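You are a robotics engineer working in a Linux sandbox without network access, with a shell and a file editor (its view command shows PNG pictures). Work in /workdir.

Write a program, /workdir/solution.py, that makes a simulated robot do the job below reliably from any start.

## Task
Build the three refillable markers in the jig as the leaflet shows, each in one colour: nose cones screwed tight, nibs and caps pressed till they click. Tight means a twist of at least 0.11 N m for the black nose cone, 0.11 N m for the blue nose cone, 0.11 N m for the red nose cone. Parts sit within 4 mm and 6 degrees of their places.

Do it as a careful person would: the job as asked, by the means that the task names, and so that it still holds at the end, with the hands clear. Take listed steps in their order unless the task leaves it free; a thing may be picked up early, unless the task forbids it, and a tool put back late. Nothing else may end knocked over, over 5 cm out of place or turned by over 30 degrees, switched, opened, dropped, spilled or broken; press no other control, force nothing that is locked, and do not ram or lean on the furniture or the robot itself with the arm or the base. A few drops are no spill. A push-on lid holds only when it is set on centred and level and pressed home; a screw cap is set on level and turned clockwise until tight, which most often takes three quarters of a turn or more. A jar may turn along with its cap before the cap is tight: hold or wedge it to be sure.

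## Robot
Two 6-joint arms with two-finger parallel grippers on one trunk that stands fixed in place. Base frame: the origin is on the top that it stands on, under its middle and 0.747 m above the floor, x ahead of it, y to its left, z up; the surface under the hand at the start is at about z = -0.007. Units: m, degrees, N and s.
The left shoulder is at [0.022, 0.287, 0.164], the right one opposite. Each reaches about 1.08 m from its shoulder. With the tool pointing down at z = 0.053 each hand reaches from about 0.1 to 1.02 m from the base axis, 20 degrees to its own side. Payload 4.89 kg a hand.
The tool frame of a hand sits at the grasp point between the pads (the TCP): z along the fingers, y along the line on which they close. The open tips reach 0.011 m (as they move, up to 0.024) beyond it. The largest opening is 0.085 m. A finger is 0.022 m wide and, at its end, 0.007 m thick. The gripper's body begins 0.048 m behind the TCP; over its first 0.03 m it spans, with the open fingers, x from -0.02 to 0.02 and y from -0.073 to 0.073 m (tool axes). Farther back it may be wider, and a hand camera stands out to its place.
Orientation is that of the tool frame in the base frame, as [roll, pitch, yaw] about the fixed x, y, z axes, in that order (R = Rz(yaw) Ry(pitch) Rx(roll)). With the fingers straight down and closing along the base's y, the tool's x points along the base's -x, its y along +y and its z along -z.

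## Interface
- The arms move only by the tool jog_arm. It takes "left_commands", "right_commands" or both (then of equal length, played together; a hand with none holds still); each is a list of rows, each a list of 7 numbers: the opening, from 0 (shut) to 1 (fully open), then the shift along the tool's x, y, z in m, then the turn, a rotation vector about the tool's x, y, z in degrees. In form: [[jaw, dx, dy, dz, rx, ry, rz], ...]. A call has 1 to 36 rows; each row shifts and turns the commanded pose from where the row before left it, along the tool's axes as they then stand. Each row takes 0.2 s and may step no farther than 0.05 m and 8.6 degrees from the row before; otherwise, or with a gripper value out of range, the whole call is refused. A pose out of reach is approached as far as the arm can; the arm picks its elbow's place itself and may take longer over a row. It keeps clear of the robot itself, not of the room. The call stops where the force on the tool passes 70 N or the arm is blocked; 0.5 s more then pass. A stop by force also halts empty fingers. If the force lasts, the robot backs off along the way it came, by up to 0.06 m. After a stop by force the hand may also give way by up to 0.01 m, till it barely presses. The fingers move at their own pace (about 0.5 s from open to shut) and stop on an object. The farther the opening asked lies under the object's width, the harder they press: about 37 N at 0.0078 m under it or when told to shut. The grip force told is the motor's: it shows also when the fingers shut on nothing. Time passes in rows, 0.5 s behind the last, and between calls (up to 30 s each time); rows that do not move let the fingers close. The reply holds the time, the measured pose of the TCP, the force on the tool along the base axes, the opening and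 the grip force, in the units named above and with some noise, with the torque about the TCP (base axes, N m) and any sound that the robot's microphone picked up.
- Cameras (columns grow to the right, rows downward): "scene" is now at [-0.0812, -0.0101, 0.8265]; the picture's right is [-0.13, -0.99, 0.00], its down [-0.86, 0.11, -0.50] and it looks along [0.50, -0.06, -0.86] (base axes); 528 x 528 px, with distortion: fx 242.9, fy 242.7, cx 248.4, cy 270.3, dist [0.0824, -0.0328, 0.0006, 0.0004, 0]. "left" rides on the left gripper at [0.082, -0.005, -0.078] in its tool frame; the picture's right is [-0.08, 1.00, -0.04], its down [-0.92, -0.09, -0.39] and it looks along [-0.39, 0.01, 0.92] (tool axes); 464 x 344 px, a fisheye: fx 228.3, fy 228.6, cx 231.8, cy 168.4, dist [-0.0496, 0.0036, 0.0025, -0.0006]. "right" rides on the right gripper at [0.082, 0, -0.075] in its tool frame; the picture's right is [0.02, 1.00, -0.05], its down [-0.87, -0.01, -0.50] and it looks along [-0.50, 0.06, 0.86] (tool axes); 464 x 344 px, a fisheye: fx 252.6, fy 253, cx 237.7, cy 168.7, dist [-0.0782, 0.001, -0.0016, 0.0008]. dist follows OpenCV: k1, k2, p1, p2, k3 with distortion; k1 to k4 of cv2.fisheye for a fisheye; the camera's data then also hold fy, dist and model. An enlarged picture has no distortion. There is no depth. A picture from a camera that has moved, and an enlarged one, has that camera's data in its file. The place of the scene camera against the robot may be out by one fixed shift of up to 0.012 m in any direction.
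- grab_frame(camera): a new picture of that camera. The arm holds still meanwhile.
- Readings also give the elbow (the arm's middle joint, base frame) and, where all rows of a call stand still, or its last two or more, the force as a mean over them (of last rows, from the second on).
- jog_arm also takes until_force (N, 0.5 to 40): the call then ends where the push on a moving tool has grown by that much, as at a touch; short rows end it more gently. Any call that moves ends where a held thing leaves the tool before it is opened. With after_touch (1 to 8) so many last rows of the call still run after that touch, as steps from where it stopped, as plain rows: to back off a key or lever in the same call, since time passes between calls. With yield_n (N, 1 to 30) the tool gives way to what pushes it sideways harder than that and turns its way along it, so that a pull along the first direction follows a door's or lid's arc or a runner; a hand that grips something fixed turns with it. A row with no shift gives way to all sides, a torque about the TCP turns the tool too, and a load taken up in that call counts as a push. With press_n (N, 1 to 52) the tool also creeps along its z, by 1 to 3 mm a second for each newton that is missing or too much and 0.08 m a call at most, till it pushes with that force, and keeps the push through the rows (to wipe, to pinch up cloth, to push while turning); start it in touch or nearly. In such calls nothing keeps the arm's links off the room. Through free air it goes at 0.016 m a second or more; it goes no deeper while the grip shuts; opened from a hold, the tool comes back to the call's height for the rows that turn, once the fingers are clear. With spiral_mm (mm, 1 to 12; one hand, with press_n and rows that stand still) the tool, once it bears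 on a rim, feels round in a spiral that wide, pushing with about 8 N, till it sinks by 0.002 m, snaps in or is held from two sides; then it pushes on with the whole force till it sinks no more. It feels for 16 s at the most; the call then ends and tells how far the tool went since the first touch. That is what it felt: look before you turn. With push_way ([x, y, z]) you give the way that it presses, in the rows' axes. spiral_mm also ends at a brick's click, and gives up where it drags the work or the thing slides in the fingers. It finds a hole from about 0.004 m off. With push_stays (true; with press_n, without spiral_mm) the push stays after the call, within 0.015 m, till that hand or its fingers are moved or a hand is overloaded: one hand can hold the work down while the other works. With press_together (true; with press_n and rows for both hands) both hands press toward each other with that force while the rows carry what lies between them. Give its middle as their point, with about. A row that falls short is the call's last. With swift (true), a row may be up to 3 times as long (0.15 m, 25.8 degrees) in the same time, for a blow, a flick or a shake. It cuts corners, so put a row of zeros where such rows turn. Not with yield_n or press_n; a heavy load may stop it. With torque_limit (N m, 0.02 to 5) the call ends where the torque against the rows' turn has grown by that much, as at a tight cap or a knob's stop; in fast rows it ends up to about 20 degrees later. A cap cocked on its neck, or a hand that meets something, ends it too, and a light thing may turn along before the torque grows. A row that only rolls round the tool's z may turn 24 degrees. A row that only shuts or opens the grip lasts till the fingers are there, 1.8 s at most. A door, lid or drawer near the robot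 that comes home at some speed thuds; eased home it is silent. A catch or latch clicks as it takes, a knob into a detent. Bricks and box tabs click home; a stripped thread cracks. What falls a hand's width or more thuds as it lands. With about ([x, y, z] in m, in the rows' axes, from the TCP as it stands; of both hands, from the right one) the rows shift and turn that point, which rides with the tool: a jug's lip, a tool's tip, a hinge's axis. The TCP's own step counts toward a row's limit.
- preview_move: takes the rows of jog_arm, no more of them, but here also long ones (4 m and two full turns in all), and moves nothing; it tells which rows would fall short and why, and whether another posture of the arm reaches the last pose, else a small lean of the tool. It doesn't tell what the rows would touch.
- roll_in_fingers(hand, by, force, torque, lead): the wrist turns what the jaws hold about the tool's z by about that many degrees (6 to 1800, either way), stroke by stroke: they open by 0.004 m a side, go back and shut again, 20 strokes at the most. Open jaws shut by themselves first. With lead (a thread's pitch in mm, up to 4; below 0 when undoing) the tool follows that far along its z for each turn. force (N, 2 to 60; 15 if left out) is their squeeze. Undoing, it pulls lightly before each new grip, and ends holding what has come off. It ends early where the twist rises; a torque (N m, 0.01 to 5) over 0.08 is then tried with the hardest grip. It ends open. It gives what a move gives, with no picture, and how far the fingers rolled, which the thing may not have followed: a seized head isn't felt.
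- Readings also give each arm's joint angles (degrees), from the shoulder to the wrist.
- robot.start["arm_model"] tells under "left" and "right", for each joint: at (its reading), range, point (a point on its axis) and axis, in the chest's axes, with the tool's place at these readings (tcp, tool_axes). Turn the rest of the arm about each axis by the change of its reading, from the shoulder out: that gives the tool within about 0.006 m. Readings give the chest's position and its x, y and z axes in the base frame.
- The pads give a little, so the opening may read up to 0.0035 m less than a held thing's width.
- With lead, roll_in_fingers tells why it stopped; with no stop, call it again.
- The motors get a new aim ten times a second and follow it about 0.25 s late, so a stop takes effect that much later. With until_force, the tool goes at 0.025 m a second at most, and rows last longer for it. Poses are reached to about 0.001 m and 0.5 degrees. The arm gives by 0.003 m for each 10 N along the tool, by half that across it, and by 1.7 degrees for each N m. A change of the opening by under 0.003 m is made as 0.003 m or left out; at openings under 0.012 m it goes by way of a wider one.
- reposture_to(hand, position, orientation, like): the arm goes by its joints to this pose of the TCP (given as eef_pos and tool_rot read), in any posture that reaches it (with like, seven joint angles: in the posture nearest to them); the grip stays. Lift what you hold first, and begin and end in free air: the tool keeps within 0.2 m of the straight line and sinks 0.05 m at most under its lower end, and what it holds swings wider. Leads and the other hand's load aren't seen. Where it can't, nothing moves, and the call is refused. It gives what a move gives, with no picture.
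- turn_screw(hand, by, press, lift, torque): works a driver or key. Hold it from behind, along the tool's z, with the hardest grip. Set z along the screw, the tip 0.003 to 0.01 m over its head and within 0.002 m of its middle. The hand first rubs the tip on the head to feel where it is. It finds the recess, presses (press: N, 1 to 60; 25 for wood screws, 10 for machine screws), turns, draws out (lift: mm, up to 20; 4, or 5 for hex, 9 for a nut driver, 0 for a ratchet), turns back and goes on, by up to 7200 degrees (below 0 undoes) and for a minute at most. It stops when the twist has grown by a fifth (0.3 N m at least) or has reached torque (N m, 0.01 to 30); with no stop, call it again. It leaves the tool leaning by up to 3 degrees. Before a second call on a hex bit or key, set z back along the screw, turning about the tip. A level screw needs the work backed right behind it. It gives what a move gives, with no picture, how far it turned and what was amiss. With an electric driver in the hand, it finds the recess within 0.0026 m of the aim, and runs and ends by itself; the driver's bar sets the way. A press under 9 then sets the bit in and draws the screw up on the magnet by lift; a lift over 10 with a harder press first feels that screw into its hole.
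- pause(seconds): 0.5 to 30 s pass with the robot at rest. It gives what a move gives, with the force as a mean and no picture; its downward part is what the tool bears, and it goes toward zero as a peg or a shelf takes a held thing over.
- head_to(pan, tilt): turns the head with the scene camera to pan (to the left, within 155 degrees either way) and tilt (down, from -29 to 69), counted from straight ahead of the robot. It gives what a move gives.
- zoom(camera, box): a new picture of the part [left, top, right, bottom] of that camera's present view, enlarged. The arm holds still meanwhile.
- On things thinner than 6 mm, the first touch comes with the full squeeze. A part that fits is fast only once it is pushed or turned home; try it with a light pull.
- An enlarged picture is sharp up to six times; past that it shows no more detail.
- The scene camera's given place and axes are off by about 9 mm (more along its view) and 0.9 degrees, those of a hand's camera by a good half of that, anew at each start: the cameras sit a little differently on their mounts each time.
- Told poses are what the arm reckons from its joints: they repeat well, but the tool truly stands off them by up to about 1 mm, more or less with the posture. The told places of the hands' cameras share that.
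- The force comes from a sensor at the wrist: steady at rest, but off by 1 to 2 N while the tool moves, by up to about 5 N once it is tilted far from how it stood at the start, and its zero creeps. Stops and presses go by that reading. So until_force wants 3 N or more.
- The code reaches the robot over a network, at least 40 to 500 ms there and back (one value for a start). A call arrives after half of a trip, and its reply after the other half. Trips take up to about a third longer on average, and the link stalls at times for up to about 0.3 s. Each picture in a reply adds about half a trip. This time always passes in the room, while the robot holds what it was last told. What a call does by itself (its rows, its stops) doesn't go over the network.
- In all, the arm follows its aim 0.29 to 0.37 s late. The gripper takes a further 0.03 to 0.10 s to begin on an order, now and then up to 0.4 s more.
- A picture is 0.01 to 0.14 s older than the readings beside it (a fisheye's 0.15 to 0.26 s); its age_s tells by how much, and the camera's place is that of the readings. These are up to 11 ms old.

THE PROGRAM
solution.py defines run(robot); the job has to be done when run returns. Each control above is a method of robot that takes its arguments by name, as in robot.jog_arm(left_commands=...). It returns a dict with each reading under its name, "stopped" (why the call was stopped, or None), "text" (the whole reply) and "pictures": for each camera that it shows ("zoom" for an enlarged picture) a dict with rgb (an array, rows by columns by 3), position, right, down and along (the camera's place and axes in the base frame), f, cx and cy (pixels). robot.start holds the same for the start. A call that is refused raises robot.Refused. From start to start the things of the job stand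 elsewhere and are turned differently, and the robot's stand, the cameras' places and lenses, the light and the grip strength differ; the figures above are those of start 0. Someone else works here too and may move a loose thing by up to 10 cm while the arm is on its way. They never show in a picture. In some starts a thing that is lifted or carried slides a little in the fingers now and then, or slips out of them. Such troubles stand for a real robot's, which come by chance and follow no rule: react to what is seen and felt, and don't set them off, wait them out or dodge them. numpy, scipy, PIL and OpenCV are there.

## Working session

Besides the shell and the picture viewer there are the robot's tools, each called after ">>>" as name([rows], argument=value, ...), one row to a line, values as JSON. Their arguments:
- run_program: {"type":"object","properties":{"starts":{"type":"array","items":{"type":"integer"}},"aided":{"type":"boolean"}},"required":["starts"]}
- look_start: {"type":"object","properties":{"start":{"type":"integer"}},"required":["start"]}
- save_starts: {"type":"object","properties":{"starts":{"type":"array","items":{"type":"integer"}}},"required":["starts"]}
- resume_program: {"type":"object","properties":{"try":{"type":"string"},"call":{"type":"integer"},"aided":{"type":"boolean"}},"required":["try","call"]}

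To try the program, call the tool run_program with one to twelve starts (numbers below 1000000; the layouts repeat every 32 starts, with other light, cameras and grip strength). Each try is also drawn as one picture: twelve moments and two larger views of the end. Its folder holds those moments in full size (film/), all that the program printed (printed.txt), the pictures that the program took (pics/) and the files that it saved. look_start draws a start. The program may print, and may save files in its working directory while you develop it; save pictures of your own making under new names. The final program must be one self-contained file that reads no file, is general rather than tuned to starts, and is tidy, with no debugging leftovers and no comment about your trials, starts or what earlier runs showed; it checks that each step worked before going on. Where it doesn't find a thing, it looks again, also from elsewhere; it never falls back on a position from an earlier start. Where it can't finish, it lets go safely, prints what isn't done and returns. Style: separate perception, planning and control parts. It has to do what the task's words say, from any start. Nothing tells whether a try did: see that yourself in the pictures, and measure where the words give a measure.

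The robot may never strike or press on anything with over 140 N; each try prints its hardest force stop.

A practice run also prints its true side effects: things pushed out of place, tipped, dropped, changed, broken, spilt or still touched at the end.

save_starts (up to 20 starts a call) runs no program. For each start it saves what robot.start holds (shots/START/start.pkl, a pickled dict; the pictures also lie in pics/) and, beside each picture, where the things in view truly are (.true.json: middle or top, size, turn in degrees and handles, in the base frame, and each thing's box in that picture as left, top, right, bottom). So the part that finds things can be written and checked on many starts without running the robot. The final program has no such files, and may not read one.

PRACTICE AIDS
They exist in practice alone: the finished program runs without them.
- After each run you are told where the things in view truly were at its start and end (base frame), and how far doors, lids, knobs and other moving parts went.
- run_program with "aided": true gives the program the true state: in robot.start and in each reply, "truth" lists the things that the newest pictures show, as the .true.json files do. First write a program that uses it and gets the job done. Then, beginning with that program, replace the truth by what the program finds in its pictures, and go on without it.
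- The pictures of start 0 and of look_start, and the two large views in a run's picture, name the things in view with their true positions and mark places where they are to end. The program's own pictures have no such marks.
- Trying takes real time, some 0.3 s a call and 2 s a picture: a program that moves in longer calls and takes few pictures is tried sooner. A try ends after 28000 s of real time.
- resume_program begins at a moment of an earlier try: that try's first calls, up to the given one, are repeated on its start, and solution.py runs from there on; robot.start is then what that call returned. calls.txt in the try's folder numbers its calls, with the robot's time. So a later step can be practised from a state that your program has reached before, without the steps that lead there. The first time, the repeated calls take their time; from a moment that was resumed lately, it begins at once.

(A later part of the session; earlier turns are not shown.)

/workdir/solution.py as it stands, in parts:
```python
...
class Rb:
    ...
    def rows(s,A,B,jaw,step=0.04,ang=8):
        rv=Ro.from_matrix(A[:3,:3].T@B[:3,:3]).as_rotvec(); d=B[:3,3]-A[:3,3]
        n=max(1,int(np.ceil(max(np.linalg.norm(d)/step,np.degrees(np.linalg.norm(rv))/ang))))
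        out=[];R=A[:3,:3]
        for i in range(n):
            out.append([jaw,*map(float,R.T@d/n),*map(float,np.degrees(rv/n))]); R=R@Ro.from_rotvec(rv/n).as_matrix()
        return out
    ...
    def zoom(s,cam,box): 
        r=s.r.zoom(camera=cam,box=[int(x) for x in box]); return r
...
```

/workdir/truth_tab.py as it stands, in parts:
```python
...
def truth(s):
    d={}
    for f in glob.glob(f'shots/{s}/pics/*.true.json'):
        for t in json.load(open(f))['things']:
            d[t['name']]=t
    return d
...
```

View /workdir/v/a.png

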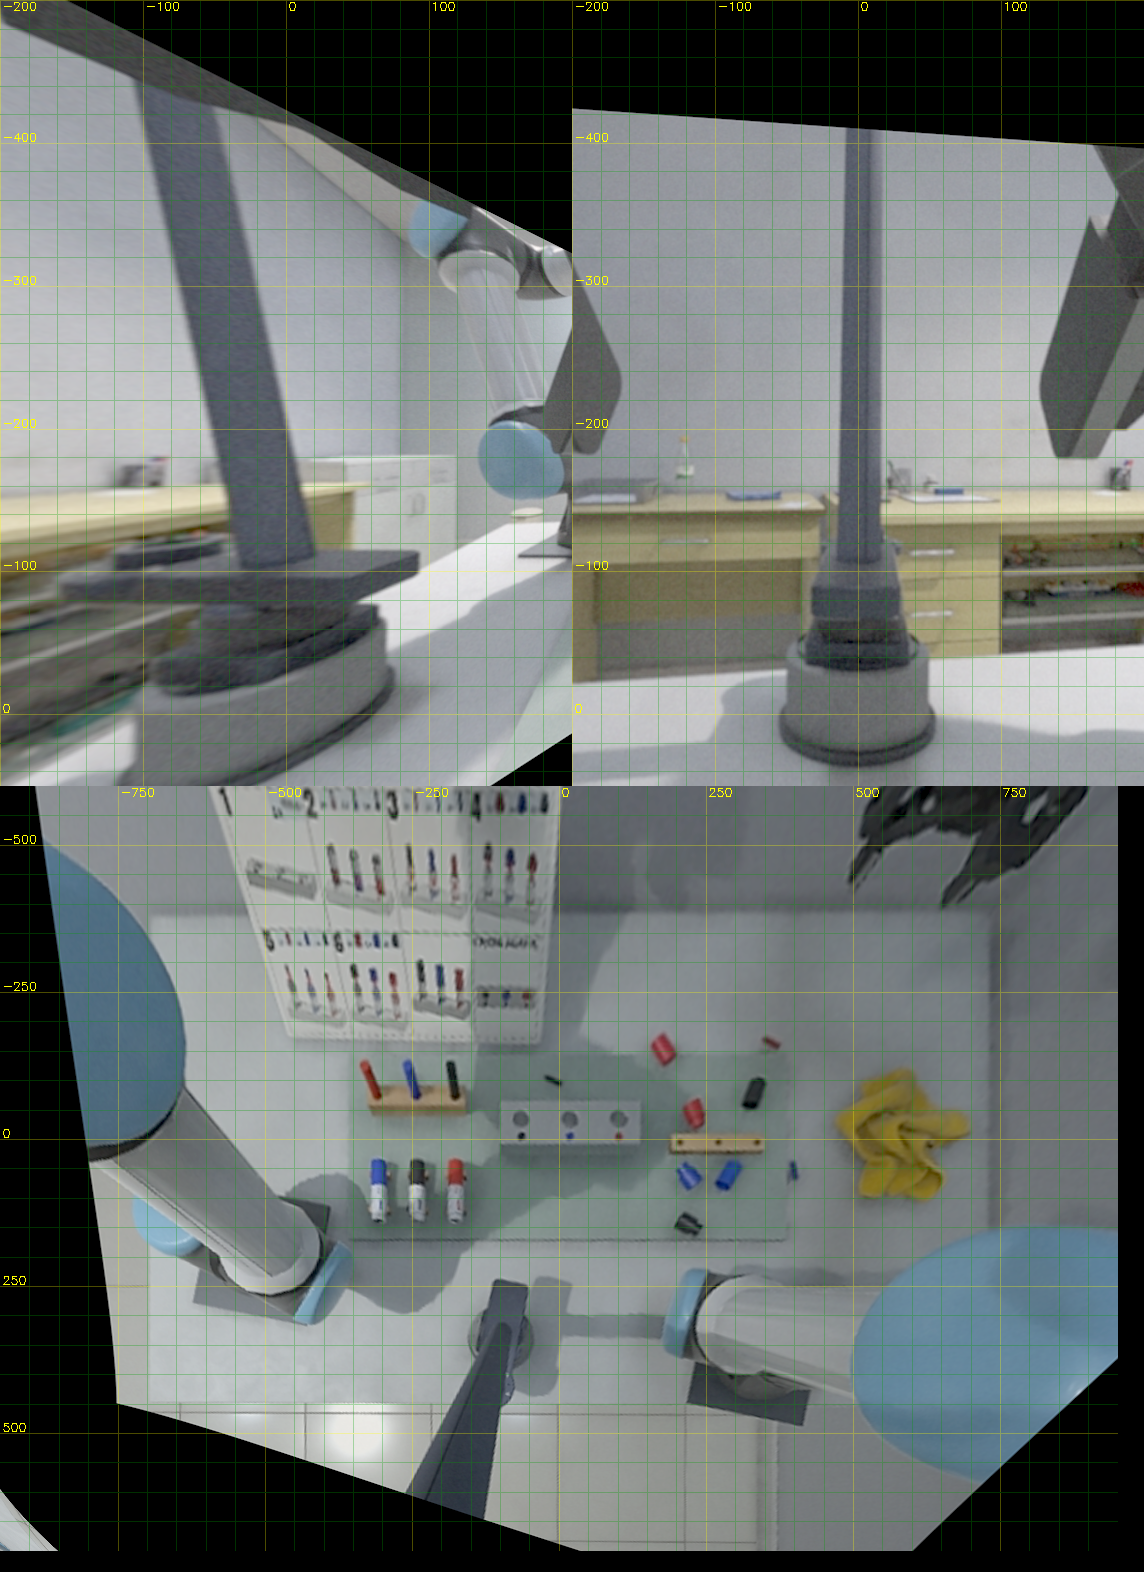

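View /workdir/v/b.png

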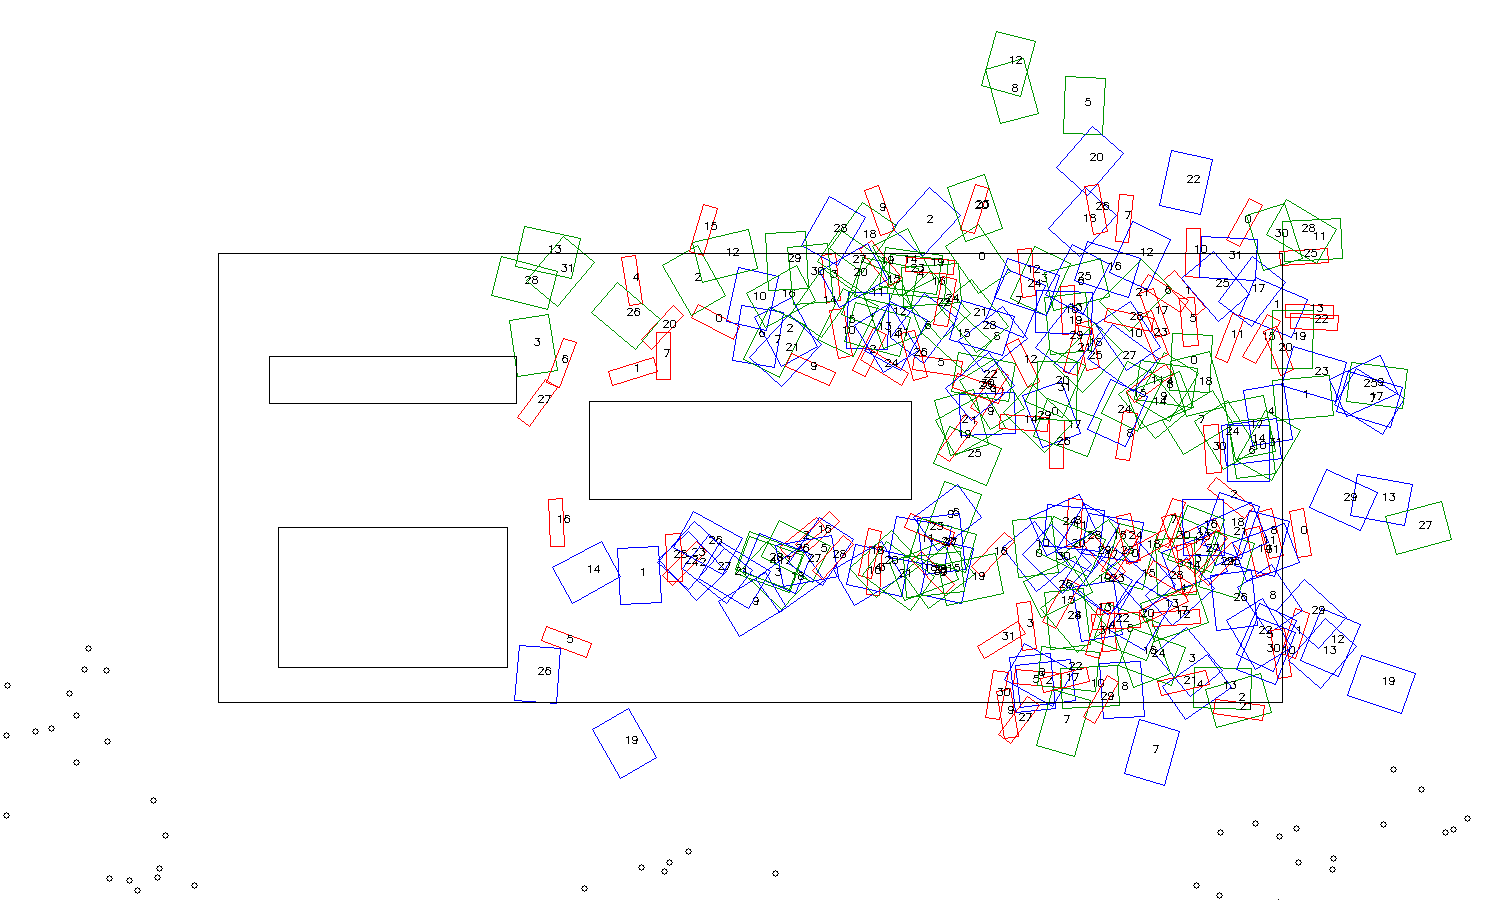

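```bash
mkdir -p /workdir/src && cd /workdir/src && cat > a_geometry.py <<'E'
"""Builds three refillable markers in their jig, in the order of the leaflet:
barrels, ink cartridges, nose cones (screwed tight), nibs and caps (pressed till they click).

Parts of this file: geometry and models, perception, planning, control, and the job itself.
Lengths are in metres and angles in degrees, in the robot's base frame unless said otherwise.
"""
import itertools
from dataclasses import dataclass, field, replace
from functools import lru_cache

import cv2
import numpy as np
from scipy import ndimage
from scipy.optimize import least_squares, linear_sum_assignment
from scipy.spatial.transform import Rotation

HANDS = ("left", "right")
OTHER = {"left": "right", "right": "left"}
COLOURS = ("black", "blue", "red")
X, Y, UP = np.eye(3)
DOWN = np.diag([-1.0, 1.0, -1.0])  # the tool's axes with the fingers straight down


class Trouble(Exception):
    """A step did not work out; it may be tried again."""


# ======================================================================================
# Geometry and models
# ======================================================================================

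def norm(v):
    return np.linalg.norm(v, axis=-1)


def unit(v):
    v = np.asarray(v, float)
    return v / np.maximum(norm(v), 1e-12)[..., None]


def turn(axis, degrees):
    """Rotation matrix (or a stack of them) about an axis."""
    x, y, z = unit(axis)
    k = np.array([[0, -z, y], [z, 0, -x], [-y, x, 0]])
    a = np.radians(degrees)[..., None, None]
    return np.eye(3) + np.sin(a) * k + (1 - np.cos(a)) * (k @ k)


def turn_by(vector):
    return Rotation.from_rotvec(vector).as_matrix()


def angle_between(a, b):
    return np.degrees(np.arccos(np.clip(np.sum(unit(a) * unit(b), -1), -1, 1)))


def turn_onto(a, b):
    """The smallest rotation that takes direction a to direction b."""
    axis = np.cross(a, b)
    return turn(axis if norm(axis) > 1e-9 else axes_about(a)[:, 0], angle_between(a, b))


def axes_about(z):
    """Axes with the given z, whose x is level."""
    x = np.cross(UP, z)
    x = unit(x) if norm(x) > 1e-6 else X
    return np.column_stack([x, np.cross(z, x), z])


def direction(heading, elevation=0.0):
    h, e = np.radians(heading), np.radians(elevation)
    return np.array([np.cos(h) * np.cos(e), np.sin(h) * np.cos(e), np.sin(e)])


def heading_of(v):
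    return np.degrees(np.arctan2(v[1], v[0]))


def wrap(degrees):
    return (degrees + 180.0) % 360.0 - 180.0


def pose(position, axes):
    t = np.eye(4)
    t[:3, :3], t[:3, 3] = axes, position
    return t


def shifted(t, shift):
    return pose(t[:3, 3] + shift, t[:3, :3])


def apply(t, points):
    return np.asarray(points) @ t[:3, :3].T + t[:3, 3]


def tool_axes(heading, tilt=0.0):
    """Fingers down, then tilted so that they point toward the heading; the camera trails."""
    return turn(UP, heading) @ turn(Y, -tilt) @ DOWN


@dataclass(eq=False)
class Solid:
    """A box, or a cylinder about its z; its surface is grown by `skin`."""
    name: str
    centre: np.ndarray
    axes: np.ndarray
    half: np.ndarray
    round: bool = False
    skin: float = 0.0

    def distance(self, points):
        p = np.abs((points - self.centre) @ self.axes)
        if self.round:
            d = [np.hypot(p[..., 0], p[..., 1]) - self.half[0], p[..., 2] - self.half[2]]
        else:
            d = [p[..., i] - self.half[i] for i in range(3)]
        outside = np.sqrt(sum(np.maximum(c, 0) ** 2 for c in d))
        return outside + np.minimum(np.maximum.reduce(d), 0) - self.skin


def box(name, frame, low, high):
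    low, high = np.asarray(low, float), np.asarray(high, float)
    return Solid(name, apply(frame, (low + high) / 2), frame[:3, :3], np.abs(high - low) / 2)


def cylinder(name, a, b, radius, skin=0.0):
    a, b = np.asarray(a, float), np.asarray(b, float)
    half = np.array([radius, radius, norm(b - a) / 2])
    return Solid(name, (a + b) / 2, axes_about(unit(b - a)), half, True, skin)


def capsule(name, a, b, radius):
    return cylinder(name, a, b, 0.0, radius)


def gap_to(solids, points, radii=0.0, enough=0.05):
    """Least distance, up to `enough`, of each set of balls (..., n, 3) from the solids."""
    flat = points.reshape(-1, points.shape[-2], 3)
    middle = (flat.min(1) + flat.max(1)) / 2
    reach = (norm(flat - middle[:, None]) + radii).max(1)
    gap = np.full(len(flat), float(enough))
    for solid in solids:
        near = solid.distance(middle) - reach < gap
        if near.any():
            gap[near] = np.minimum(gap[near], (solid.distance(flat[near]) - radii).min(1))
    return gap.reshape(points.shape[:-2])


# Outlines of the parts at scale 1, as (height, radius) in millimetres from the foot up.
PROFILES = {
    "barrel": [(0, 12.1), (0.7, 12.7), (44, 12.7), (44.1, 13.1), (89, 13.1), (90, 11.3), (100, 11.3)],
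    "cartridge": [(0, 7.4), (0.7, 8), (107.3, 8), (108, 7.4)],
    "cone": [(0, 14.1), (0.9, 14.9), (23, 14.9), (23.8, 14.4), (26.9, 14.3), (27, 10.4), (39.6, 10.4), (40, 10)],
    "nib": [(0, 4.1), (1, 5), (25.5, 5), (28.5, 4.6), (31.5, 3.6), (34, 1.3)],
    "cap": [(0, 13.7), (0.4, 14), (39.6, 14), (41, 12.6)],
}


@dataclass(frozen=True, eq=False)
class Part:
    """A turned part of a marker: `foot` is the middle of its lower end, `axis` points to its upper."""
    kind: str
    colour: str
    scale: float
    foot: np.ndarray
    axis: np.ndarray

    @property
    def name(self):
        return f"{self.colour} {self.kind}"

    @property
    def profile(self):
        return np.array(PROFILES[self.kind]) * self.scale / 1000

    @property
    def length(self):
        return self.profile[-1, 0]

    @property
    def radius(self):
        return self.profile[:, 1].max()

    @property
    def centre(self):
        return self.at(self.length / 2)

    @property
    def top(self):
        return self.at(self.length)

    @property
    def lean(self):
        return angle_between(self.axis, UP)

    def at(self, height):
        return self.foot + np.multiply.outer(height, self.axis)

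    def placed(self, centre, axis):
        return replace(self, foot=centre - axis * self.length / 2, axis=axis)

    def moved(self, t):
        return replace(self, foot=apply(t, self.foot), axis=t[:3, :3] @ self.axis)

    def solids(self):
        if self.kind != "cone":
            return [cylinder(self.name, self.foot, self.top, self.radius)]
        shoulder, neck = self.profile[5]
        return [cylinder(self.name, self.foot, self.at(shoulder), self.radius),
                cylinder(self.name, self.foot, self.top, neck)]

    def surface(self):
        """Points spread over the part's side."""
        ring = turn(self.axis, np.arange(0, 360, 30)) @ axes_about(self.axis)[:, 0] * self.radius
        heights = np.linspace(0, self.length, int(self.length / 0.012) + 2)
        return (self.at(heights)[:, None] + ring).reshape(-1, 3)


FULL_OPENING = 0.085
PAD_HALF_WIDTH = 0.011
PAD_LENGTH = 0.0375


def tip_reach(opening):
    """How far the finger tips stand beyond the TCP; the fingers swing on parallel links."""
    return np.sqrt(0.0575 ** 2 - (opening / 2 - 0.0055) ** 2) - 0.0332


def between(a, b, step):
    a, b = np.asarray(a, float), np.asarray(b, float)
    return np.linspace(a, b, int(np.ceil(norm((b - a)[:3]) / step)) + 1)


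def finger_joints(opening):
    """(y, z) of a finger's inner knuckle, outer knuckle and outer elbow in the tool frame."""
    h, tip = opening / 2, tip_reach(opening)
    return (h + 0.0075, tip - 0.046), (h + 0.026, tip - 0.053), (0.059 + 0.24 * h, -0.068 - 0.6 * h)


@lru_cache(maxsize=None)
def hand_balls(opening_mm):
    """The fingers, and the rest of the hand, as balls (x, y, z, radius) in the tool frame."""
    opening = opening_mm / 1000
    h, tip, w = opening / 2, tip_reach(opening), PAD_HALF_WIDTH
    inner, outer, elbow = finger_joints(opening)
    finger = [between((0, y, tip, 0), (w, y, tip, 0), 0.004) for y in (h, h + 0.0075)]
    finger += [between((w, y, tip - 0.004, 0), (w, y, tip - PAD_LENGTH, 0), 0.005) for y in (h, h + 0.0075)]
    finger += [between((x * 0.008, h + 0.0135, tip - 0.006, 0), (x * 0.0135, h + 0.031, tip - 0.049, 0), 0.006)
               for x in (0, 1)]
    finger += [between((0.005, *joint, 0.0068), (x, *joint, 0.0068), 0.009)
               for joint, x in ((inner, 0.0135), (outer, 0.009))]
    links = [between((0.007, *outer, 0.009), (0.007, *elbow, 0.009), 0.01)[1:],
             between((0.012, *inner, 0.009), (0.012, 0.013, -0.08, 0.009), 0.012)[1:]]
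    body = [(0, 0.012, -0.07, 0.023), (0, -0.012, -0.07, 0.023), (0, 0.023, -0.09, 0.024), (0, -0.023, -0.09, 0.024),
            (0, 0, -0.125, 0.043), (0, 0, -0.15, 0.042), (0, 0, -0.18, 0.042),
            (-0.04, 0, -0.1, 0.024), (-0.04, 0, -0.118, 0.024), (0.055, 0, -0.122, 0.014), (0.085, 0, -0.104, 0.03)]
    mirrors = [np.array([sx, sy, 1, 1]) for sx in (1, -1) for sy in (1, -1)]
    finger, links = (np.unique(np.vstack([np.vstack(p) * m for m in mirrors]) + 0.0, axis=0) for p in (finger, links))
    return finger, np.vstack([links, body])


def hand_solids(tool, opening):
    """The hand as boxes and cylinders: what it hides from a camera, and what the other arm avoids."""
    h, tip, w = opening / 2, tip_reach(opening), PAD_HALF_WIDTH
    inner, outer, elbow = finger_joints(opening)
    solids = [box("hand", tool, (-0.02, -0.03, -0.105), (0.02, 0.03, -0.05)),
              box("hand", tool, (-0.02, -0.044, -0.105), (0.02, 0.044, -0.07)),
              box("hand", tool, (-0.054, -0.018, -0.13), (0, 0.018, -0.086)),
              cylinder("hand", *apply(tool, [(0, 0, -0.102), (0, 0, -0.2)]), 0.039),
              capsule("camera", *apply(tool, [(0.06, 0, -0.118), (0.086, 0, -0.104)]), 0.026)]
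    for s in (1, -1):
        solids += [box("finger", tool, (-w, s * h, tip - 0.04), (w, s * (h + 0.0075), tip)),
                   box("finger", tool, (-0.009, s * h, tip - 0.045), (0.009, s * (h + 0.0135), tip - 0.006))]
        for a, b, wide in ((inner, outer, 0.0135), (outer, elbow, 0.0135), (inner, (0.013, -0.08), 0.0195),
                           (elbow, (0.03, -0.088), 0.008)):
            a, b = np.array([0, s * a[0], a[1]]), np.array([0, s * b[0], b[1]])
            along = unit(b - a)
            frame = tool @ pose(a, np.column_stack([X, np.cross(along, X), along]))
            solids.append(box("finger", frame, (-wide, -0.007, -0.007), (wide, 0.007, norm(b - a) + 0.007)))
    return solids


POST = [cylinder("post", (0, 0, -0.02), (0, 0, 0.09), 0.056),
        box("post", np.eye(4), (-0.13, -0.028, 0.075), (0.075, 0.028, 0.12)),
        capsule("post", (-0.005, 0, 0.1), (-0.14, 0, 0.8), 0.03),
        capsule("post", (-0.15, 0, 0.85), (-0.11, 0, 0.85), 0.08)]


class ArmModel:
    """Kinematics of one arm. A posture is the TCP's place with the wrist's pitch, swing and roll."""
    MOST_SWING = 72.0  # beyond it the wrist comes near to being stretched straight

    def __init__(self, model, chest):
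        point, axis = np.array(model["point"]), np.array(model["axis"])
        side = axis[1]
        in_plane = lambda v: norm(v - (v @ side) * side)
        self.base = point[0] + chest
        self.upper, self.fore = in_plane(point[3] - point[1]), in_plane(point[4] - point[3])
        self.shoulder_offset, self.fore_offset, self.offset = (point[[1, 3, 5]] - point[0]) @ side
        self.link = abs((point[6] - point[5]) @ axis[5])
        self.hand = abs((np.array(model["tcp"]) - point[5]) @ axis[6])
        self.range = np.array(model["range"])[[0, 1, 3, 4, 6]] + [4, -4]

    def posture(self, tools):
        """Postures (n, 6) for tool poses (n, 4, 4)."""
        tools = np.reshape(tools, (-1, 4, 4))
        wrist = tools[:, :3, 3] - self.hand * tools[:, :3, 2] - self.base
        heading = np.arctan2(wrist[:, 1], wrist[:, 0]) - np.arcsin(np.minimum(self.offset / norm(wrist[:, :2]), 1))
        m = turn(UP, -np.degrees(heading)) @ tools[:, :3, :3] @ DOWN
        angles = [np.arctan2(m[:, 0, 2], m[:, 2, 2]), -np.arcsin(np.clip(m[:, 1, 2], -1, 1)),
                  np.arctan2(m[:, 1, 0], m[:, 1, 1])]
        return np.column_stack([tools[:, :3, 3], *np.degrees(angles)])

    def solve(self, postures):
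        """For postures (n, 6): the tool poses, the links' ends, and the degrees left to the joints' limits."""
        postures = np.reshape(postures, (-1, 6))
        place, (pitch, swing, roll) = postures[:, :3] - self.base, postures[:, 3:].T
        pitched = turn(Y, pitch)
        swung = pitched @ turn(X, swing)
        hand = pitched[:, :, 0] * self.link - swung[:, :, 2] * self.hand + Y * self.offset
        ahead = np.sqrt(np.maximum(norm(place[:, :2]) ** 2 - hand[:, 1] ** 2, 0))
        heading = np.degrees(np.arctan2(place[:, 1], place[:, 0]) - np.arctan2(hand[:, 1], ahead))
        r, z = ahead - hand[:, 0], place[:, 2] - hand[:, 2]
        bend = np.arccos(np.clip((r * r + z * z - self.upper ** 2 - self.fore ** 2) / (2 * self.upper * self.fore), -1, 1))
        lean = np.arctan2(r, z) - np.arctan2(self.fore * np.sin(bend), self.upper + self.fore * np.cos(bend))
        joints = np.column_stack([heading, np.degrees(lean), np.degrees(bend), np.degrees(lean + bend) - pitch, roll])
        slack = np.minimum(joints - self.range[:, 0], self.range[:, 1] - joints).min(1)
        slack = np.minimum.reduce([slack, self.MOST_SWING - np.abs(swing), np.degrees(bend) - 20])
        slack[np.minimum(ahead, r + self.link * pitched[:, 0, 0]) < 0.06] = -90
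        frame = turn(UP, heading)
        out, side = frame[:, :, 0], frame[:, :, 1]
        tools = np.tile(np.eye(4), (len(postures), 1, 1))
        tools[:, :3, :3], tools[:, :3, 3] = frame @ swung @ turn(UP, roll) @ DOWN, postures[:, :3]
        base = np.broadcast_to(self.base, out.shape)
        elbow = base + self.upper * (out * np.sin(lean)[:, None] + UP * np.cos(lean)[:, None])
        wrist = base + out * r[:, None] + UP * z[:, None]
        link, along = (frame @ pitched)[:, :, 0], tools[:, :3, 2]
        second = wrist + side * self.offset
        third = second + link * self.link
        ends = [(base - UP * 0.16, base + UP * 0.02), (base, base + side * (self.shoulder_offset + 0.015)),
                (base + side * self.shoulder_offset, elbow + side * self.shoulder_offset),
                (elbow + side * (self.shoulder_offset + 0.015), elbow + side * 0.015),
                (elbow + side * self.fore_offset, wrist + side * self.fore_offset),
                (wrist - side * 0.015, second), (second - link * 0.02, third),
                (third - along * 0.02, third + along * 0.06)]
        return tools, np.array(ends).transpose(2, 0, 1, 3), slack

    RADII = (0.068, 0.068, 0.054, 0.065, 0.044, 0.046, 0.046, 0.046)

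    def link_solids(self, ends):
        return [capsule("arm", a, b, radius) for (a, b), radius in zip(ends, self.RADII)]

    def link_balls(self, ends, links):
        """Balls that fill the given links: their middles (n, m, 3) and radii (m)."""
        counts = (4, 4, 12, 4, 12, 5, 4, 3)
        middles = [np.linspace(ends[:, i, 0], ends[:, i, 1], counts[i], axis=1) for i in links]
        return np.concatenate(middles, 1), np.concatenate([[self.RADII[i]] * counts[i] for i in links])

    def self_gap(self, ends, points, radii, links):
        """Least distance of balls (n, m, 3) from the given links of the same postures."""
        gaps = []
        for i in links:
            a, d = ends[:, i, :1], ends[:, i, 1:] - ends[:, i, :1]
            share = np.clip(np.sum((points - a) * d, -1) / np.sum(d * d, -1), 0, 1)
            gaps.append((norm(points - a - share[..., None] * d) - radii).min(1) - self.RADII[i])
        return np.min(gaps, 0)
E
cd /workdir && python3 - <<'E'
import sys,pickle; sys.path.insert(0,'src')
from a_geometry import *
np.set_printoptions(precision=4,suppress=True,linewidth=200)
for s in (0,8):
  d=pickle.load(open(f'shots/{s}/start.pkl','rb'))
  for h in HANDS:
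    m=ArmModel(d['arm_model'][h],np.array(d['chest position'])); print({k:v for k,v in vars(m).items() if k!='range'})
    T=pose(d[h+'_eef_pos'],Rotation.from_euler('xyz',d[h+'_tool_rot'],degrees=True).as_matrix())
    q=m.posture(T); t,e,sl=m.solve(q); print(q,np.abs(t[0]-T).max(),e[0,4,0],d[h+'_elbow'],sl)
    T=pose([0.3,0,0.1],tool_axes(40,50)); q=m.posture(T); t,e,sl=m.solve(q); print(q,np.abs(t[0]-T).max())
print([x.shape for x in hand_balls(30)],tip_reach(0.085),tip_reach(0),tip_reach(0.01))
E
```

```text
{'base': array([0.0599, 0.42  , 0.1638]), 'upper': np.float64(0.42503546033476847), 'fore': np.float64(0.39201104534306097), 'shoulder_offset': np.float64(-0.13799673999999998), 'fore_offset': np.float64(-0.0070231199999999825), 'offset': np.float64(-0.13398517999999995), 'link': np.float64(0.09997935999999998), 'hand': np.float64(0.24203842999999997)}
[[ 0.5436  0.141   0.322   0.      0.     16.2931]] 1.1102230246251565e-16 [0.1067 0.3992 0.5858] [0.107, 0.399, 0.5859] [66.3319]
[[  0.3      0.       0.1     17.7077  47.5647 113.3941]] 2.6940570014658382e-16
{'base': array([ 0.0599, -0.42  ,  0.1638]), 'upper': np.float64(0.42501672413247277), 'fore': np.float64(0.3919994618328247), 'shoulder_offset': np.float64(0.13797184999999998), 'fore_offset': np.float64(0.006990399999999998), 'offset': np.float64(0.134002), 'link': np.float64(0.10002245), 'hand': np.float64(0.24203078)}
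[[ 0.4742 -0.2993  0.3388 -0.     -0.      1.8486]] 6.086796805045039e-17 [-0.0217 -0.4104  0.5809] [-0.0212, -0.41, 0.5811] [58.8942]
[[  0.3      0.       0.1    -49.7956  -5.2705  -4.4394]] 2.220446049250313e-16
{'base': array([0.0599, 0.4201, 0.1639]), 'upper': np.float64(0.4250501030091645), 'fore': np.float64(0.39202574943391677), 'shoulder_offset': np.float64(-0.13797439999999997), 'fore_offset': np.float64(-0.007023999999999961), 'offset': np.float64(-0.1340432), 'link': np.float64(0.09995799999999998), 'hand': np.float64(0.24199545000000003)}
[[ 0.5609  0.0127  0.3557  0.      0.     27.1364]] 3.332960070847148e-17 [0.1822 0.3495 0.5649] [0.1821, 0.3501, 0.565] [45.8125]
[[  0.3      0.       0.1     17.7023  47.5663 113.3868]] 2.220446049250313e-16
{'base': array([ 0.0599, -0.4199,  0.1639]), 'upper': np.float64(0.4249959411267724), 'fore': np.float64(0.3919721411971207), 'shoulder_offset': np.float64(0.13796955), 'fore_offset': np.float64(0.006993630000000008), 'offset': np.float64(0.13403094000000002), 'link': np.float64(0.10007966999999993), 'hand': np.float64(0.24211762000000003)}
[[ 0.1714 -0.6535  0.273  -0.      0.     95.6692]] 1.0305203236073886e-16 [ 0.0935 -0.152   0.4922] [0.094, -0.1519, 0.492] [33.9263]
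[[  0.3      0.       0.1    -49.7966  -5.2569  -4.4279]] 1.1102230246251565e-16
[(162, 4), (55, 4)] 0.010814202253363624 0.02403635208501674 0.024297826045860206
```

```bash
cd /workdir/src && cat > c_planning.py <<'E'


# ======================================================================================
# Planning
# ======================================================================================

POSTURE_METRIC = np.array([1, 1, 1, 0.004, 0.004, 0.002])  # metres that the hand sweeps for each unit
TRAVEL_GAP = 0.015


@dataclass
class Space:
    """The room that one arm has, with its fingers at one opening, maybe holding a part (tool frame)."""
    arm: ArmModel
    solids: list
    opening: float
    held: Part = None

    def finger_gap(self, tools):
        return self._gap(tools, hand_balls(round(self.opening * 1000))[0])

    def held_gap(self, tools):
        points = self.held.surface()
        return self._gap(tools, np.column_stack([points, np.zeros(len(points))]))

    def body_gap(self, postures):
        """The room to spare for the arm and the hand's body; below 0 also if a joint is at its limit."""
        tools, ends, slack = self.arm.solve(postures)
        gap = np.where(slack < 0, -1.0, 1.0)
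        fine = slack >= 0
        if fine.any():
            tools, ends = tools[fine], ends[fine]
            body = hand_balls(round(self.opening * 1000))[1]
            hand = np.vstack([body[-11:], [(0, 0, 0, 0.03 + self.opening / 2), (0, 0, -0.06, 0.07)]])
            wrist, wrist_radii = self.arm.link_balls(ends, (5, 6, 7))
            gap[fine] = np.minimum.reduce([
                self._gap(tools, body) - 0.002,
                gap_to(self.solids, wrist, wrist_radii) - 0.008,
                gap_to(self.solids, *self.arm.link_balls(ends, (1,))) - 0.004,
                gap_to(self.solids, *self.arm.link_balls(ends, (2, 3, 4))) - 0.008,
                self.arm.self_gap(ends, self._placed(tools, hand), hand[:, 3], (0, 1, 2, 3, 4)) - 0.01,
                self.arm.self_gap(ends, wrist, wrist_radii, (0, 1, 2)) - 0.005])
        return gap

    def gap(self, postures):
        gap = self.body_gap(postures)
        if (gap >= 0).any():
            tools = self.arm.solve(postures)[0]
            gap = np.minimum(gap, self.finger_gap(tools))
            if self.held is not None:
                gap = np.minimum(gap, self.held_gap(tools))
        return gap

    def gap_at(self, tools):
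        return self.gap(self.arm.posture(tools))

    @staticmethod
    def _placed(tools, balls):
        return balls[:, :3] @ tools[:, :3, :3].transpose(0, 2, 1) + tools[:, None, :3, 3]

    def _gap(self, tools, balls):
        return gap_to(self.solids, self._placed(np.reshape(tools, (-1, 4, 4)), balls), balls[:, 3])


def posture_distance(a, b):
    return norm((a - b) * POSTURE_METRIC)


def find_route(space, start, goal):
    """Postures that lead from one tool pose to another without touching anything, or None."""
    start, goal = space.arm.posture([start, goal])
    end_gaps = space.gap([start, goal])
    if end_gaps[1] < -0.001:
        return None

    def free(a, b, wanted=TRAVEL_GAP):
        path = np.linspace(a, b, int(posture_distance(a, b) / 0.012) + 2)
        needed = np.full(len(path), wanted)
        for end, gap in zip((start, goal), end_gaps):
            away = posture_distance(path, end)
            eased = min(gap, gap / 2) - 0.001 + 0.1 * away if gap > -0.5 else np.where(away < 0.08, -2, wanted)
            needed = np.minimum(needed, eased)
        return all((space.gap(path[i::4]) >= needed[i::4]).all() for i in (1, 3, 2, 0) if i < len(path))

    def raised(posture, height):
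        return np.r_[posture[:2], max(posture[2], height), posture[3:]]

    for height in (0, 0.12, 0.17, 0.22, 0.28, 0.36):
        route = [start, raised(start, height), raised(goal, height), goal]
        if all(free(route[i], route[i + 1]) for i in (1, 0, 2)):
            return route
    for wanted in (TRAVEL_GAP, TRAVEL_GAP / 3):
        route = grow_trees(start, goal, lambda a, b: free(a, b, wanted))
        if route:
            return route
    return None


def grow_trees(start, goal, free):
    """Two random trees of postures grow toward each other; the route found is then cut short."""
    random = np.random.default_rng(1)
    low = np.minimum(start, goal) - [0.12, 0.15, 0.02, 30, 30, 40]
    high = np.maximum(start, goal) + [0.15, 0.15, 0.2, 30, 30, 40]
    trees = [[[start]], [[goal]]]
    for attempt in range(300):
        tree, other = trees[attempt % 2], trees[1 - attempt % 2]
        aim = random.uniform(low, high)
        branch = min(tree, key=lambda b: posture_distance(b[-1], aim))
        share = min(1, random.uniform(0.03, 0.25) / posture_distance(branch[-1], aim))
        new = branch[-1] + share * (aim - branch[-1])
        if not free(branch[-1], new):
            continue
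        tree.append(branch + [new])
        twig = min(other, key=lambda b: posture_distance(b[-1], new))
        if free(new, twig[-1]):
            route = (tree[-1] + twig[::-1])[::-1 if attempt % 2 else 1]
            short = [0]
            while short[-1] < len(route) - 1:
                at = short[-1]
                short.append(next(i for i in range(len(route) - 1, at, -1) if i == at + 1 or free(route[at], route[i])))
            return [route[i] for i in short]
    return None
E
cd /workdir && cat > dev/x0.py <<'E'

# ---- experiment helpers (start 0 only)
import pickle,time
np.set_printoptions(precision=4,suppress=True,linewidth=220)
S=0.9525; BZ=0.0015
BF=pose([0.3501,-0.0395,BZ],turn(UP,10.9))
def bb(n,lo,hi): return box(n,BF,np.array(lo)*S/1000,np.array(hi)*S/1000)
FIX=POST+[bb('table',(-900,-900,-100),(900,900,-9)),bb('board',(-180,-380,-20),(140,380,0)),bb('jig',(-35,-115,0),(35,115,42)),bb('rack',(33,168,0),(67,342,34)),bb('carts',(40,180,0),(60,330,112)),bb('bar',(-13,-338,0),(13,-172,16)),bb('wall',(385,-900,0),(600,900,1500)),
  box('leaflet',BF@pose([0.155,0,-0.009],turn(Y,32)),(0,0.03,0),(0.2,0.47,0.32))]
HOLE={c:apply(BF,np.array([5,y,42])*S/1000) for c,y in zip(COLOURS,(80,0,-80))}
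CAL=np.array([-0.0066,-0.0079,0.0033,-0.0117,0.0079,0.0115])
def proj(p,P):
    d=np.asarray(P,float)-p['position']; x,y,z=d@p['right'],d@p['down'],d@p['along']
    m=p.get('model'); k=p.get('dist')
    if m=='fisheye':
        r=np.hypot(x,y); th=np.arctan2(r,z); td=th*(1+k[0]*th**2+k[1]*th**4+k[2]*th**6+k[3]*th**8); a,b=x*td/np.maximum(r,1e-9),y*td/np.maximum(r,1e-9)
    else: a,b=x/z,y/z
    return np.stack([p['cx']+p['f']*a,p['cy']+p.get('fy',p['f'])*b],-1)
class Rb:
    def __init__(s,robot):
        s.r=robot; s.s0=pickle.load(open('/workdir/shots/0/start.pkl','rb')); s.last=robot.start if 'time_s' in robot.start else robot.pause(seconds=0.5)
        s.arm={h:ArmModel(s.s0['arm_model'][h],np.array(s.s0['chest position'])) for h in HANDS}
        s.w={h:min(0.085,s.last[h+'_gripper_width']) if s.last[h+'_finger_force']<5 else 0 for h in HANDS}; s.log=[]
    def T(s,h,l=None): l=l or s.last; return pose(l[h+'_eef_pos'],Rotation.from_euler('xyz',l[h+'_tool_rot'],degrees=True).as_matrix())
    def jog(s,h,rows,**k):
        for i in range(0,len(rows),36):
            s.last=s.r.jog_arm(**{h+'_commands':rows[i:i+36]},**k)
            if s.last['stopped']: break
        return s.last
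    def follow(s,h,Ts,**k):
        A=s.T(h); rows=[]
        for B in Ts:
            D=np.linalg.inv(A)@B; rows.append([s.w[h]/0.085,*map(float,D[:3,3]),*map(float,Rotation.from_matrix(D[:3,:3]).as_rotvec(degrees=True))]); A=B
        return s.jog(h,rows,**k)
    def space(s,h,extra=[]):
        o=OTHER[h]; T=s.T(o); oth=s.arm[o].link_solids(s.arm[o].solve(s.arm[o].posture(T))[1][0])+hand_solids(T,s.last[o+'_gripper_width'])
        for x in oth: x.skin+=0.015
        return Space(s.arm[h],FIX+oth+extra+getattr(s,'extra',[]),max(s.w[h],s.last[h+'_gripper_width']))
    def go(s,h,B,w=None):
        if w is not None: s.w[h]=w
        sp=s.space(h); t=time.time(); r=find_route(sp,s.T(h),B)
        if r is None: raise Exception(f'no route {sp.gap_at([s.T(h),B])} {sp.arm.posture(B)}')
        Ts=[]
        for a,b in zip(r,r[1:]):
            n=int(np.ceil(max(norm((b-a)[:3])/0.035,np.abs((b-a)[3:]).sum()/7+norm((b-a)[:2])/0.05)))
            if n: Ts+=list(s.arm[h].solve(np.linspace(a,b,n+1)[1:])[0])
        s.follow(h,Ts+[B]); e=B[:3,3]-s.T(h)[:3,3]
        if norm(e)>0.0003: s.follow(h,[B,B,B]) if norm(e)<0.01 else s.show(h,'FAR')
    def by(s,h,d,step=0.01,still=0,**k):
        A=s.T(h); d=np.array(d,float); n=int(np.ceil(norm(d)/step)); return s.follow(h,[shifted(A,d*(i+1)/n) for i in range(n)]+[shifted(A,d)]*still,**k)
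    def grip(s,h,w,n=2):
        s.w[h]=w; return s.jog(h,[[w/0.085,0,0,0,0,0,0]]*n)
    def still(s,h,n=2,**k): return s.jog(h,[[s.w[h]/0.085,0,0,0,0,0,0]]*n,**k)
    def press(s,h,N,n=10,**k): return s.still(h,n,press_n=N,push_way=[float(x) for x in -s.T(h)[2,:3]],**k)
    def show(s,h,tag=''):
        l=s.last; extra=[x for x in l['text'].split('\n') if not x.startswith(('left_','right_','time_s','chest','head')) and 'joints allow' not in x]
        print(tag,'t',l['time_s'],l[h+'_eef_pos'],l[h+'_tool_rot'],'F',l[h+'_ft_force'],'M',l[h+'_ft_torque'],'w',l[h+'_gripper_width'],l[h+'_finger_force'],extra,'| stopped:',l['stopped'])
    def zat(s,h,P,half,tag=''):
        p=dict(s.s0['pictures'][h])
        if h!='scene':
            D=s.T(h)@np.linalg.inv(s.T(h,s.s0)); p['position']=apply(D,p['position'])
            for k in('right','down','along'): p[k]=D[:3,:3]@p[k]
        u=proj(p,P); r=max(40,p['f']*half/norm(np.asarray(P)-p['position'])); H,W=p['rgb'].shape[:2]; r=min(r,H/2-1); u=np.clip(u,[r,r],[W-r,H-r])
        z=s.r.zoom(camera=h,box=[int(x) for x in(u[0]-r,u[1]-r,u[0]+r,u[1]+r)])
        s.log.append(dict(tag=tag,cam=h,pic=z['pictures']['zoom'],L=s.T('left'),R=s.T('right'),truth=z.get('truth'))); pickle.dump(s.log,open('log.pkl','wb')); s.truth={t['name']:t for t in z.get('truth',[])}
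    def tr(s,*names):
        for n in names: t=s.truth.get(n,{}); print('   TRUTH',n,t.get('centre'),t.get('tilt'),t.get('yaw'),t.get('foot_top_z'))
def grasp_pose(part,alpha,g,d,flip,w):
    a=part.axis; n=unit(UP-a*(a@UP)); z=-(a*np.cos(np.radians(alpha))+n*np.sin(np.radians(alpha))); y=np.cross(n,a)*(-1 if flip else 1)
    return pose(part.at(g)+z*(d-tip_reach(w)),np.column_stack([np.cross(y,z),y,z]))
def place_pose(held,foot,heading):
    R=turn_onto(held.axis,UP); z=R[:,2] if abs(R[2,2])<0.99 else -R[:,0]; R=turn(UP,heading-heading_of(z))@R
    return pose(foot-R@held.foot,R)
def view_pose(P,heading,tilt,d,off=25):
    R=tool_axes(heading,tilt); return pose(P-R@(np.array([-np.sin(np.radians(off)),0,np.cos(np.radians(off))])*d+[0.08,0,-0.077]),R)
def lying(kind,col,c,h): return Part(kind,col,S,UP,UP).placed(np.array(c),direction(h))
E
cat > dev/e3.py <<'E'
def run(robot):
    b=Rb(robot); h='right'
    b.go('left',pose([0.35,0.45,0.3],tool_axes(0)))
    p=lying('barrel','red',[0.216,0.119,0.0207],190.9)
    G=grasp_pose(p,60,0.055,0.006,False,0.025)
    b.go(h,shifted(G,UP*0.05),0.045); b.show(h,'pre'); print(G[:3,3])
    b.by(h,-UP*0.05,still=2); b.show(h,'down')
    b.grip(h,0); b.show(h,'grip')
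    b.by(h,UP*0.05,still=2); b.show(h,'up')
    held=p.moved(np.linalg.inv(G))
    P=place_pose(held,HOLE['red']+UP*0.005,100)
    b.go(h,shifted(P,UP*0.06)); b.by(h,-UP*0.06,still=2); b.show(h,'hover'); print(P[:3,3])
    b.zat(h,HOLE['red']+UP*0.02,0.06); b.tr('red barrel'); print(held.moved(b.T(h)).centre)
    b.go('left',view_pose(HOLE['red'],-45,15,0.2,45)); b.zat('left',HOLE['red']+UP*0.02,0.06)
    b.by(h,-UP*0.05,step=0.003,until_force=5); b.show(h,'insert')
    b.still(h,3); b.show(h,'still')
    b.last=robot.pause(seconds=1); b.show(h,'pause')
    b.by(h,-UP*0.001,still=3); b.show(h,'1mm down')
    b.by(h,-UP*0.001,still=3); b.show(h,'1mm down')
    b.by(h,UP*0.004,still=3); b.show(h,'4mm up')
    for d in (X,X,X,-X*3,-X,-X,-X,3*X,Y,Y,Y,-3*Y,-Y,-Y,-Y,3*Y):
        b.by(h,d*0.0007,still=3); b.show(h,str(d))
    b.zat('left',HOLE['red']+UP*0.02,0.06); b.tr('red barrel','marker jig')
    # off-centre trials
    for off in (0.001,0.002,0.003):
        b.by(h,[0,0,P[2,3]-b.T(h)[2,3]],still=2); b.follow(h,[shifted(P,X*off)]*3); b.show(h,f'off {off}')
        b.by(h,-UP*0.05,step=0.003,until_force=5); b.show(h,'insert')
        b.zat('left',HOLE['red']+UP*0.02,0.06); b.tr('red barrel','marker jig')
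    b.press(h,10,5,spiral_mm=5); b.show(h,'spiral')
    b.zat('left',HOLE['red']+UP*0.02,0.06); b.tr('red barrel','marker jig')
    b.grip(h,0.045); b.show(h,'open')
    b.by(h,-b.T(h)[:3,2]*0.06); b.zat('left',HOLE['red']+UP*0.02,0.06); b.tr('red barrel','marker jig')
E
cat src/a_geometry.py src/c_planning.py dev/x0.py dev/e3.py > solution.py
```

```text
(no output)
```

>>> run_program(starts=[0], aided=true)

```text
start 0: the program ran to its end; ended at 110 s after 54 calls; force stops 0; side effects: none; picture: runs/006_start0/film.png
truly, at the start (base frame, m): black barrel middle [0.204, 0.18, 0.021], turned 101.0 degrees; black ink cartridge middle [0.361, 0.148, 0.057], turned -127.0 degrees; blue barrel middle [0.192, 0.24, 0.021], turned 101.0 degrees; blue ink cartridge middle [0.349, 0.209, 0.057], turned 94.0 degrees; red barrel middle [0.216, 0.119, 0.021], turned 101.0 degrees; red ink cartridge middle [0.337, 0.269, 0.057], turned -143.0 degrees; black nose cone middle [0.238, -0.262, 0.016], turned -108.0 degrees; black felt nib middle [0.431, 0.001, 0.006], turned 74.0 degrees; black broad cap middle [0.467, -0.322, 0.015], turned 8.0 degrees; blue nose cone middle [0.317, -0.244, 0.016], turned 50.0 degrees; blue felt nib middle [0.368, -0.418, -0.002], turned 21.0 degrees; blue broad cap middle [0.33, -0.308, 0.015], turned -4.0 degrees; red nose cone middle [0.414, -0.236, 0.016], turned -148.0 degrees; red felt nib middle [0.568, -0.339, -0.002], turned -17.0 degrees; red broad cap middle [0.508, -0.166, 0.015], turned 46.0 degrees; refillable marker leaflet middle [0.552, 0.256, 0.126], turned -80.0 degrees
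truly, at the end (base frame, m): black barrel middle [0.204, 0.18, 0.021], turned 101.0 degrees; black ink cartridge middle [0.361, 0.148, 0.057], turned -127.0 degrees; blue barrel middle [0.192, 0.24, 0.021], turned 101.0 degrees; blue ink cartridge middle [0.349, 0.208, 0.057], turned 94.0 degrees; red barrel middle [0.371, -0.113, 0.057], turned 11.0 degrees; red ink cartridge middle [0.337, 0.269, 0.057], turned -143.0 degrees; black nose cone middle [0.242, -0.263, 0.015], turned -18.0 degrees; black felt nib middle [0.43, 0.001, 0.006], turned 167.0 degrees; black broad cap middle [0.467, -0.32, 0.015], turned 82.0 degrees; blue nose cone middle [0.315, -0.243, 0.016], turned 139.0 degrees; blue felt nib middle [0.368, -0.418, -0.002], turned 21.0 degrees; blue broad cap middle [0.331, -0.306, 0.015], turned 70.0 degrees; red nose cone middle [0.413, -0.234, 0.016], turned 123.0 degrees; red felt nib middle [0.568, -0.339, -0.002], turned -17.0 degrees; red broad cap middle [0.506, -0.163, 0.015], turned 128.0 degrees; marker jig middle [0.35, -0.04, 0.022], turned -79.0 degrees
 commanded pose now lies on the row's line, as far along as the tool got
   TRUTH red barrel [0.371, -0.114, 0.087] 0 10.0 [0.04, 0.135]
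   TRUTH marker jig [0.35, -0.04, 0.022] 0 -79.0 [0.002, 0.042]
off 0.002 t 91.5 [0.3738, -0.129, 0.1105] [-179.8, 60.3, -79.9] F [-0.4, 0.1, -1.6] M [0.22, -0.05, -0.04] w 0.0241 36.3 [] | stopped: None
insert t 93.3 [0.3731, -0.1285, 0.1031] [179.9, 60.3, -80.1] F [-1.9, 0.5, -2.3] M [0.26, 0.04, -0.04] w 0.0241 36.5 ["stopped in row 5 (right hand): the force on the tool changed by as much as was asked; the commanded pose now lies on the row's line, as far along as the tool got"] | stopped: stopped in row 5 (right hand): the force on the tool changed by as much as was asked; the commanded pose now lies on the row's line, as far along as the tool got
   TRUTH red barrel [0.371, -0.113, 0.087] 0 10.0 [0.04, 0.135]
   TRUTH marker jig [0.35, -0.04, 0.022] 0 -79.0 [0.002, 0.042]
off 0.003 t 97.0 [0.3744, -0.1286, 0.1113] [179.9, 59.8, -80.1] F [-0.9, 0.3, -1.9] M [0.25, -0.07, -0.1] w 0.0241 37.0 [] | stopped: None
insert t 98.8 [0.3745, -0.1283, 0.1044] [179.5, 59.9, -80.5] F [-2.5, 0.6, -0.7] M [0.25, 0.04, -0.04] w 0.0241 36.2 ["stopped in row 5 (right hand): the force on the tool changed by as much as was asked; the commanded pose now lies on the row's line, as far along as the tool got"] | stopped: stopped in row 5 (right hand): the force on the tool changed by as much as was asked; the commanded pose now lies on the row's line, as far along as the tool got
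   TRUTH red barrel [0.372, -0.113, 0.088] 0 10.0 [0.041, 0.136]
   TRUTH marker jig [0.35, -0.04, 0.022] 0 -79.0 [0.002, 0.042]
spiral t 105.3 [0.3729, -0.1288, 0.073] [-179.1, 60.4, -78.7] F [-0.9, 0.4, -0.6] M [0.2, -0.05, -0.07] w 0.0241 36.6 ['the right tool went since the first touch: [-0.0013, -0.0006, -0.0308]', 'stopped in row 5 (right hand): it sank and bears again, or is held from two sides; the commanded pose is now the measured one'] | stopped: stopped in row 5 (right hand): it sank and bears again, or is held from two sides; the commanded pose is now the measured one
   TRUTH red barrel [0.37, -0.114, 0.057] 0 10.0 [0.009, 0.105]
   TRUTH marker jig [0.35, -0.04, 0.022] 0 -79.0 [0.002, 0.042]
open t 107.4 [0.3729, -0.1288, 0.073] [-179.1, 60.4, -78.7] F [-0.8, 0.2, -1.2] M [0.22, -0.07, -0.07] w 0.0452 0.0 [] | stopped: None
   TRUTH red barrel [0.371, -0.113, 0.057] 0 11.0 [0.009, 0.105]
   TRUTH marker jig [0.35, -0.04, 0.022] 0 -79.0 [0.002, 0.042]
```

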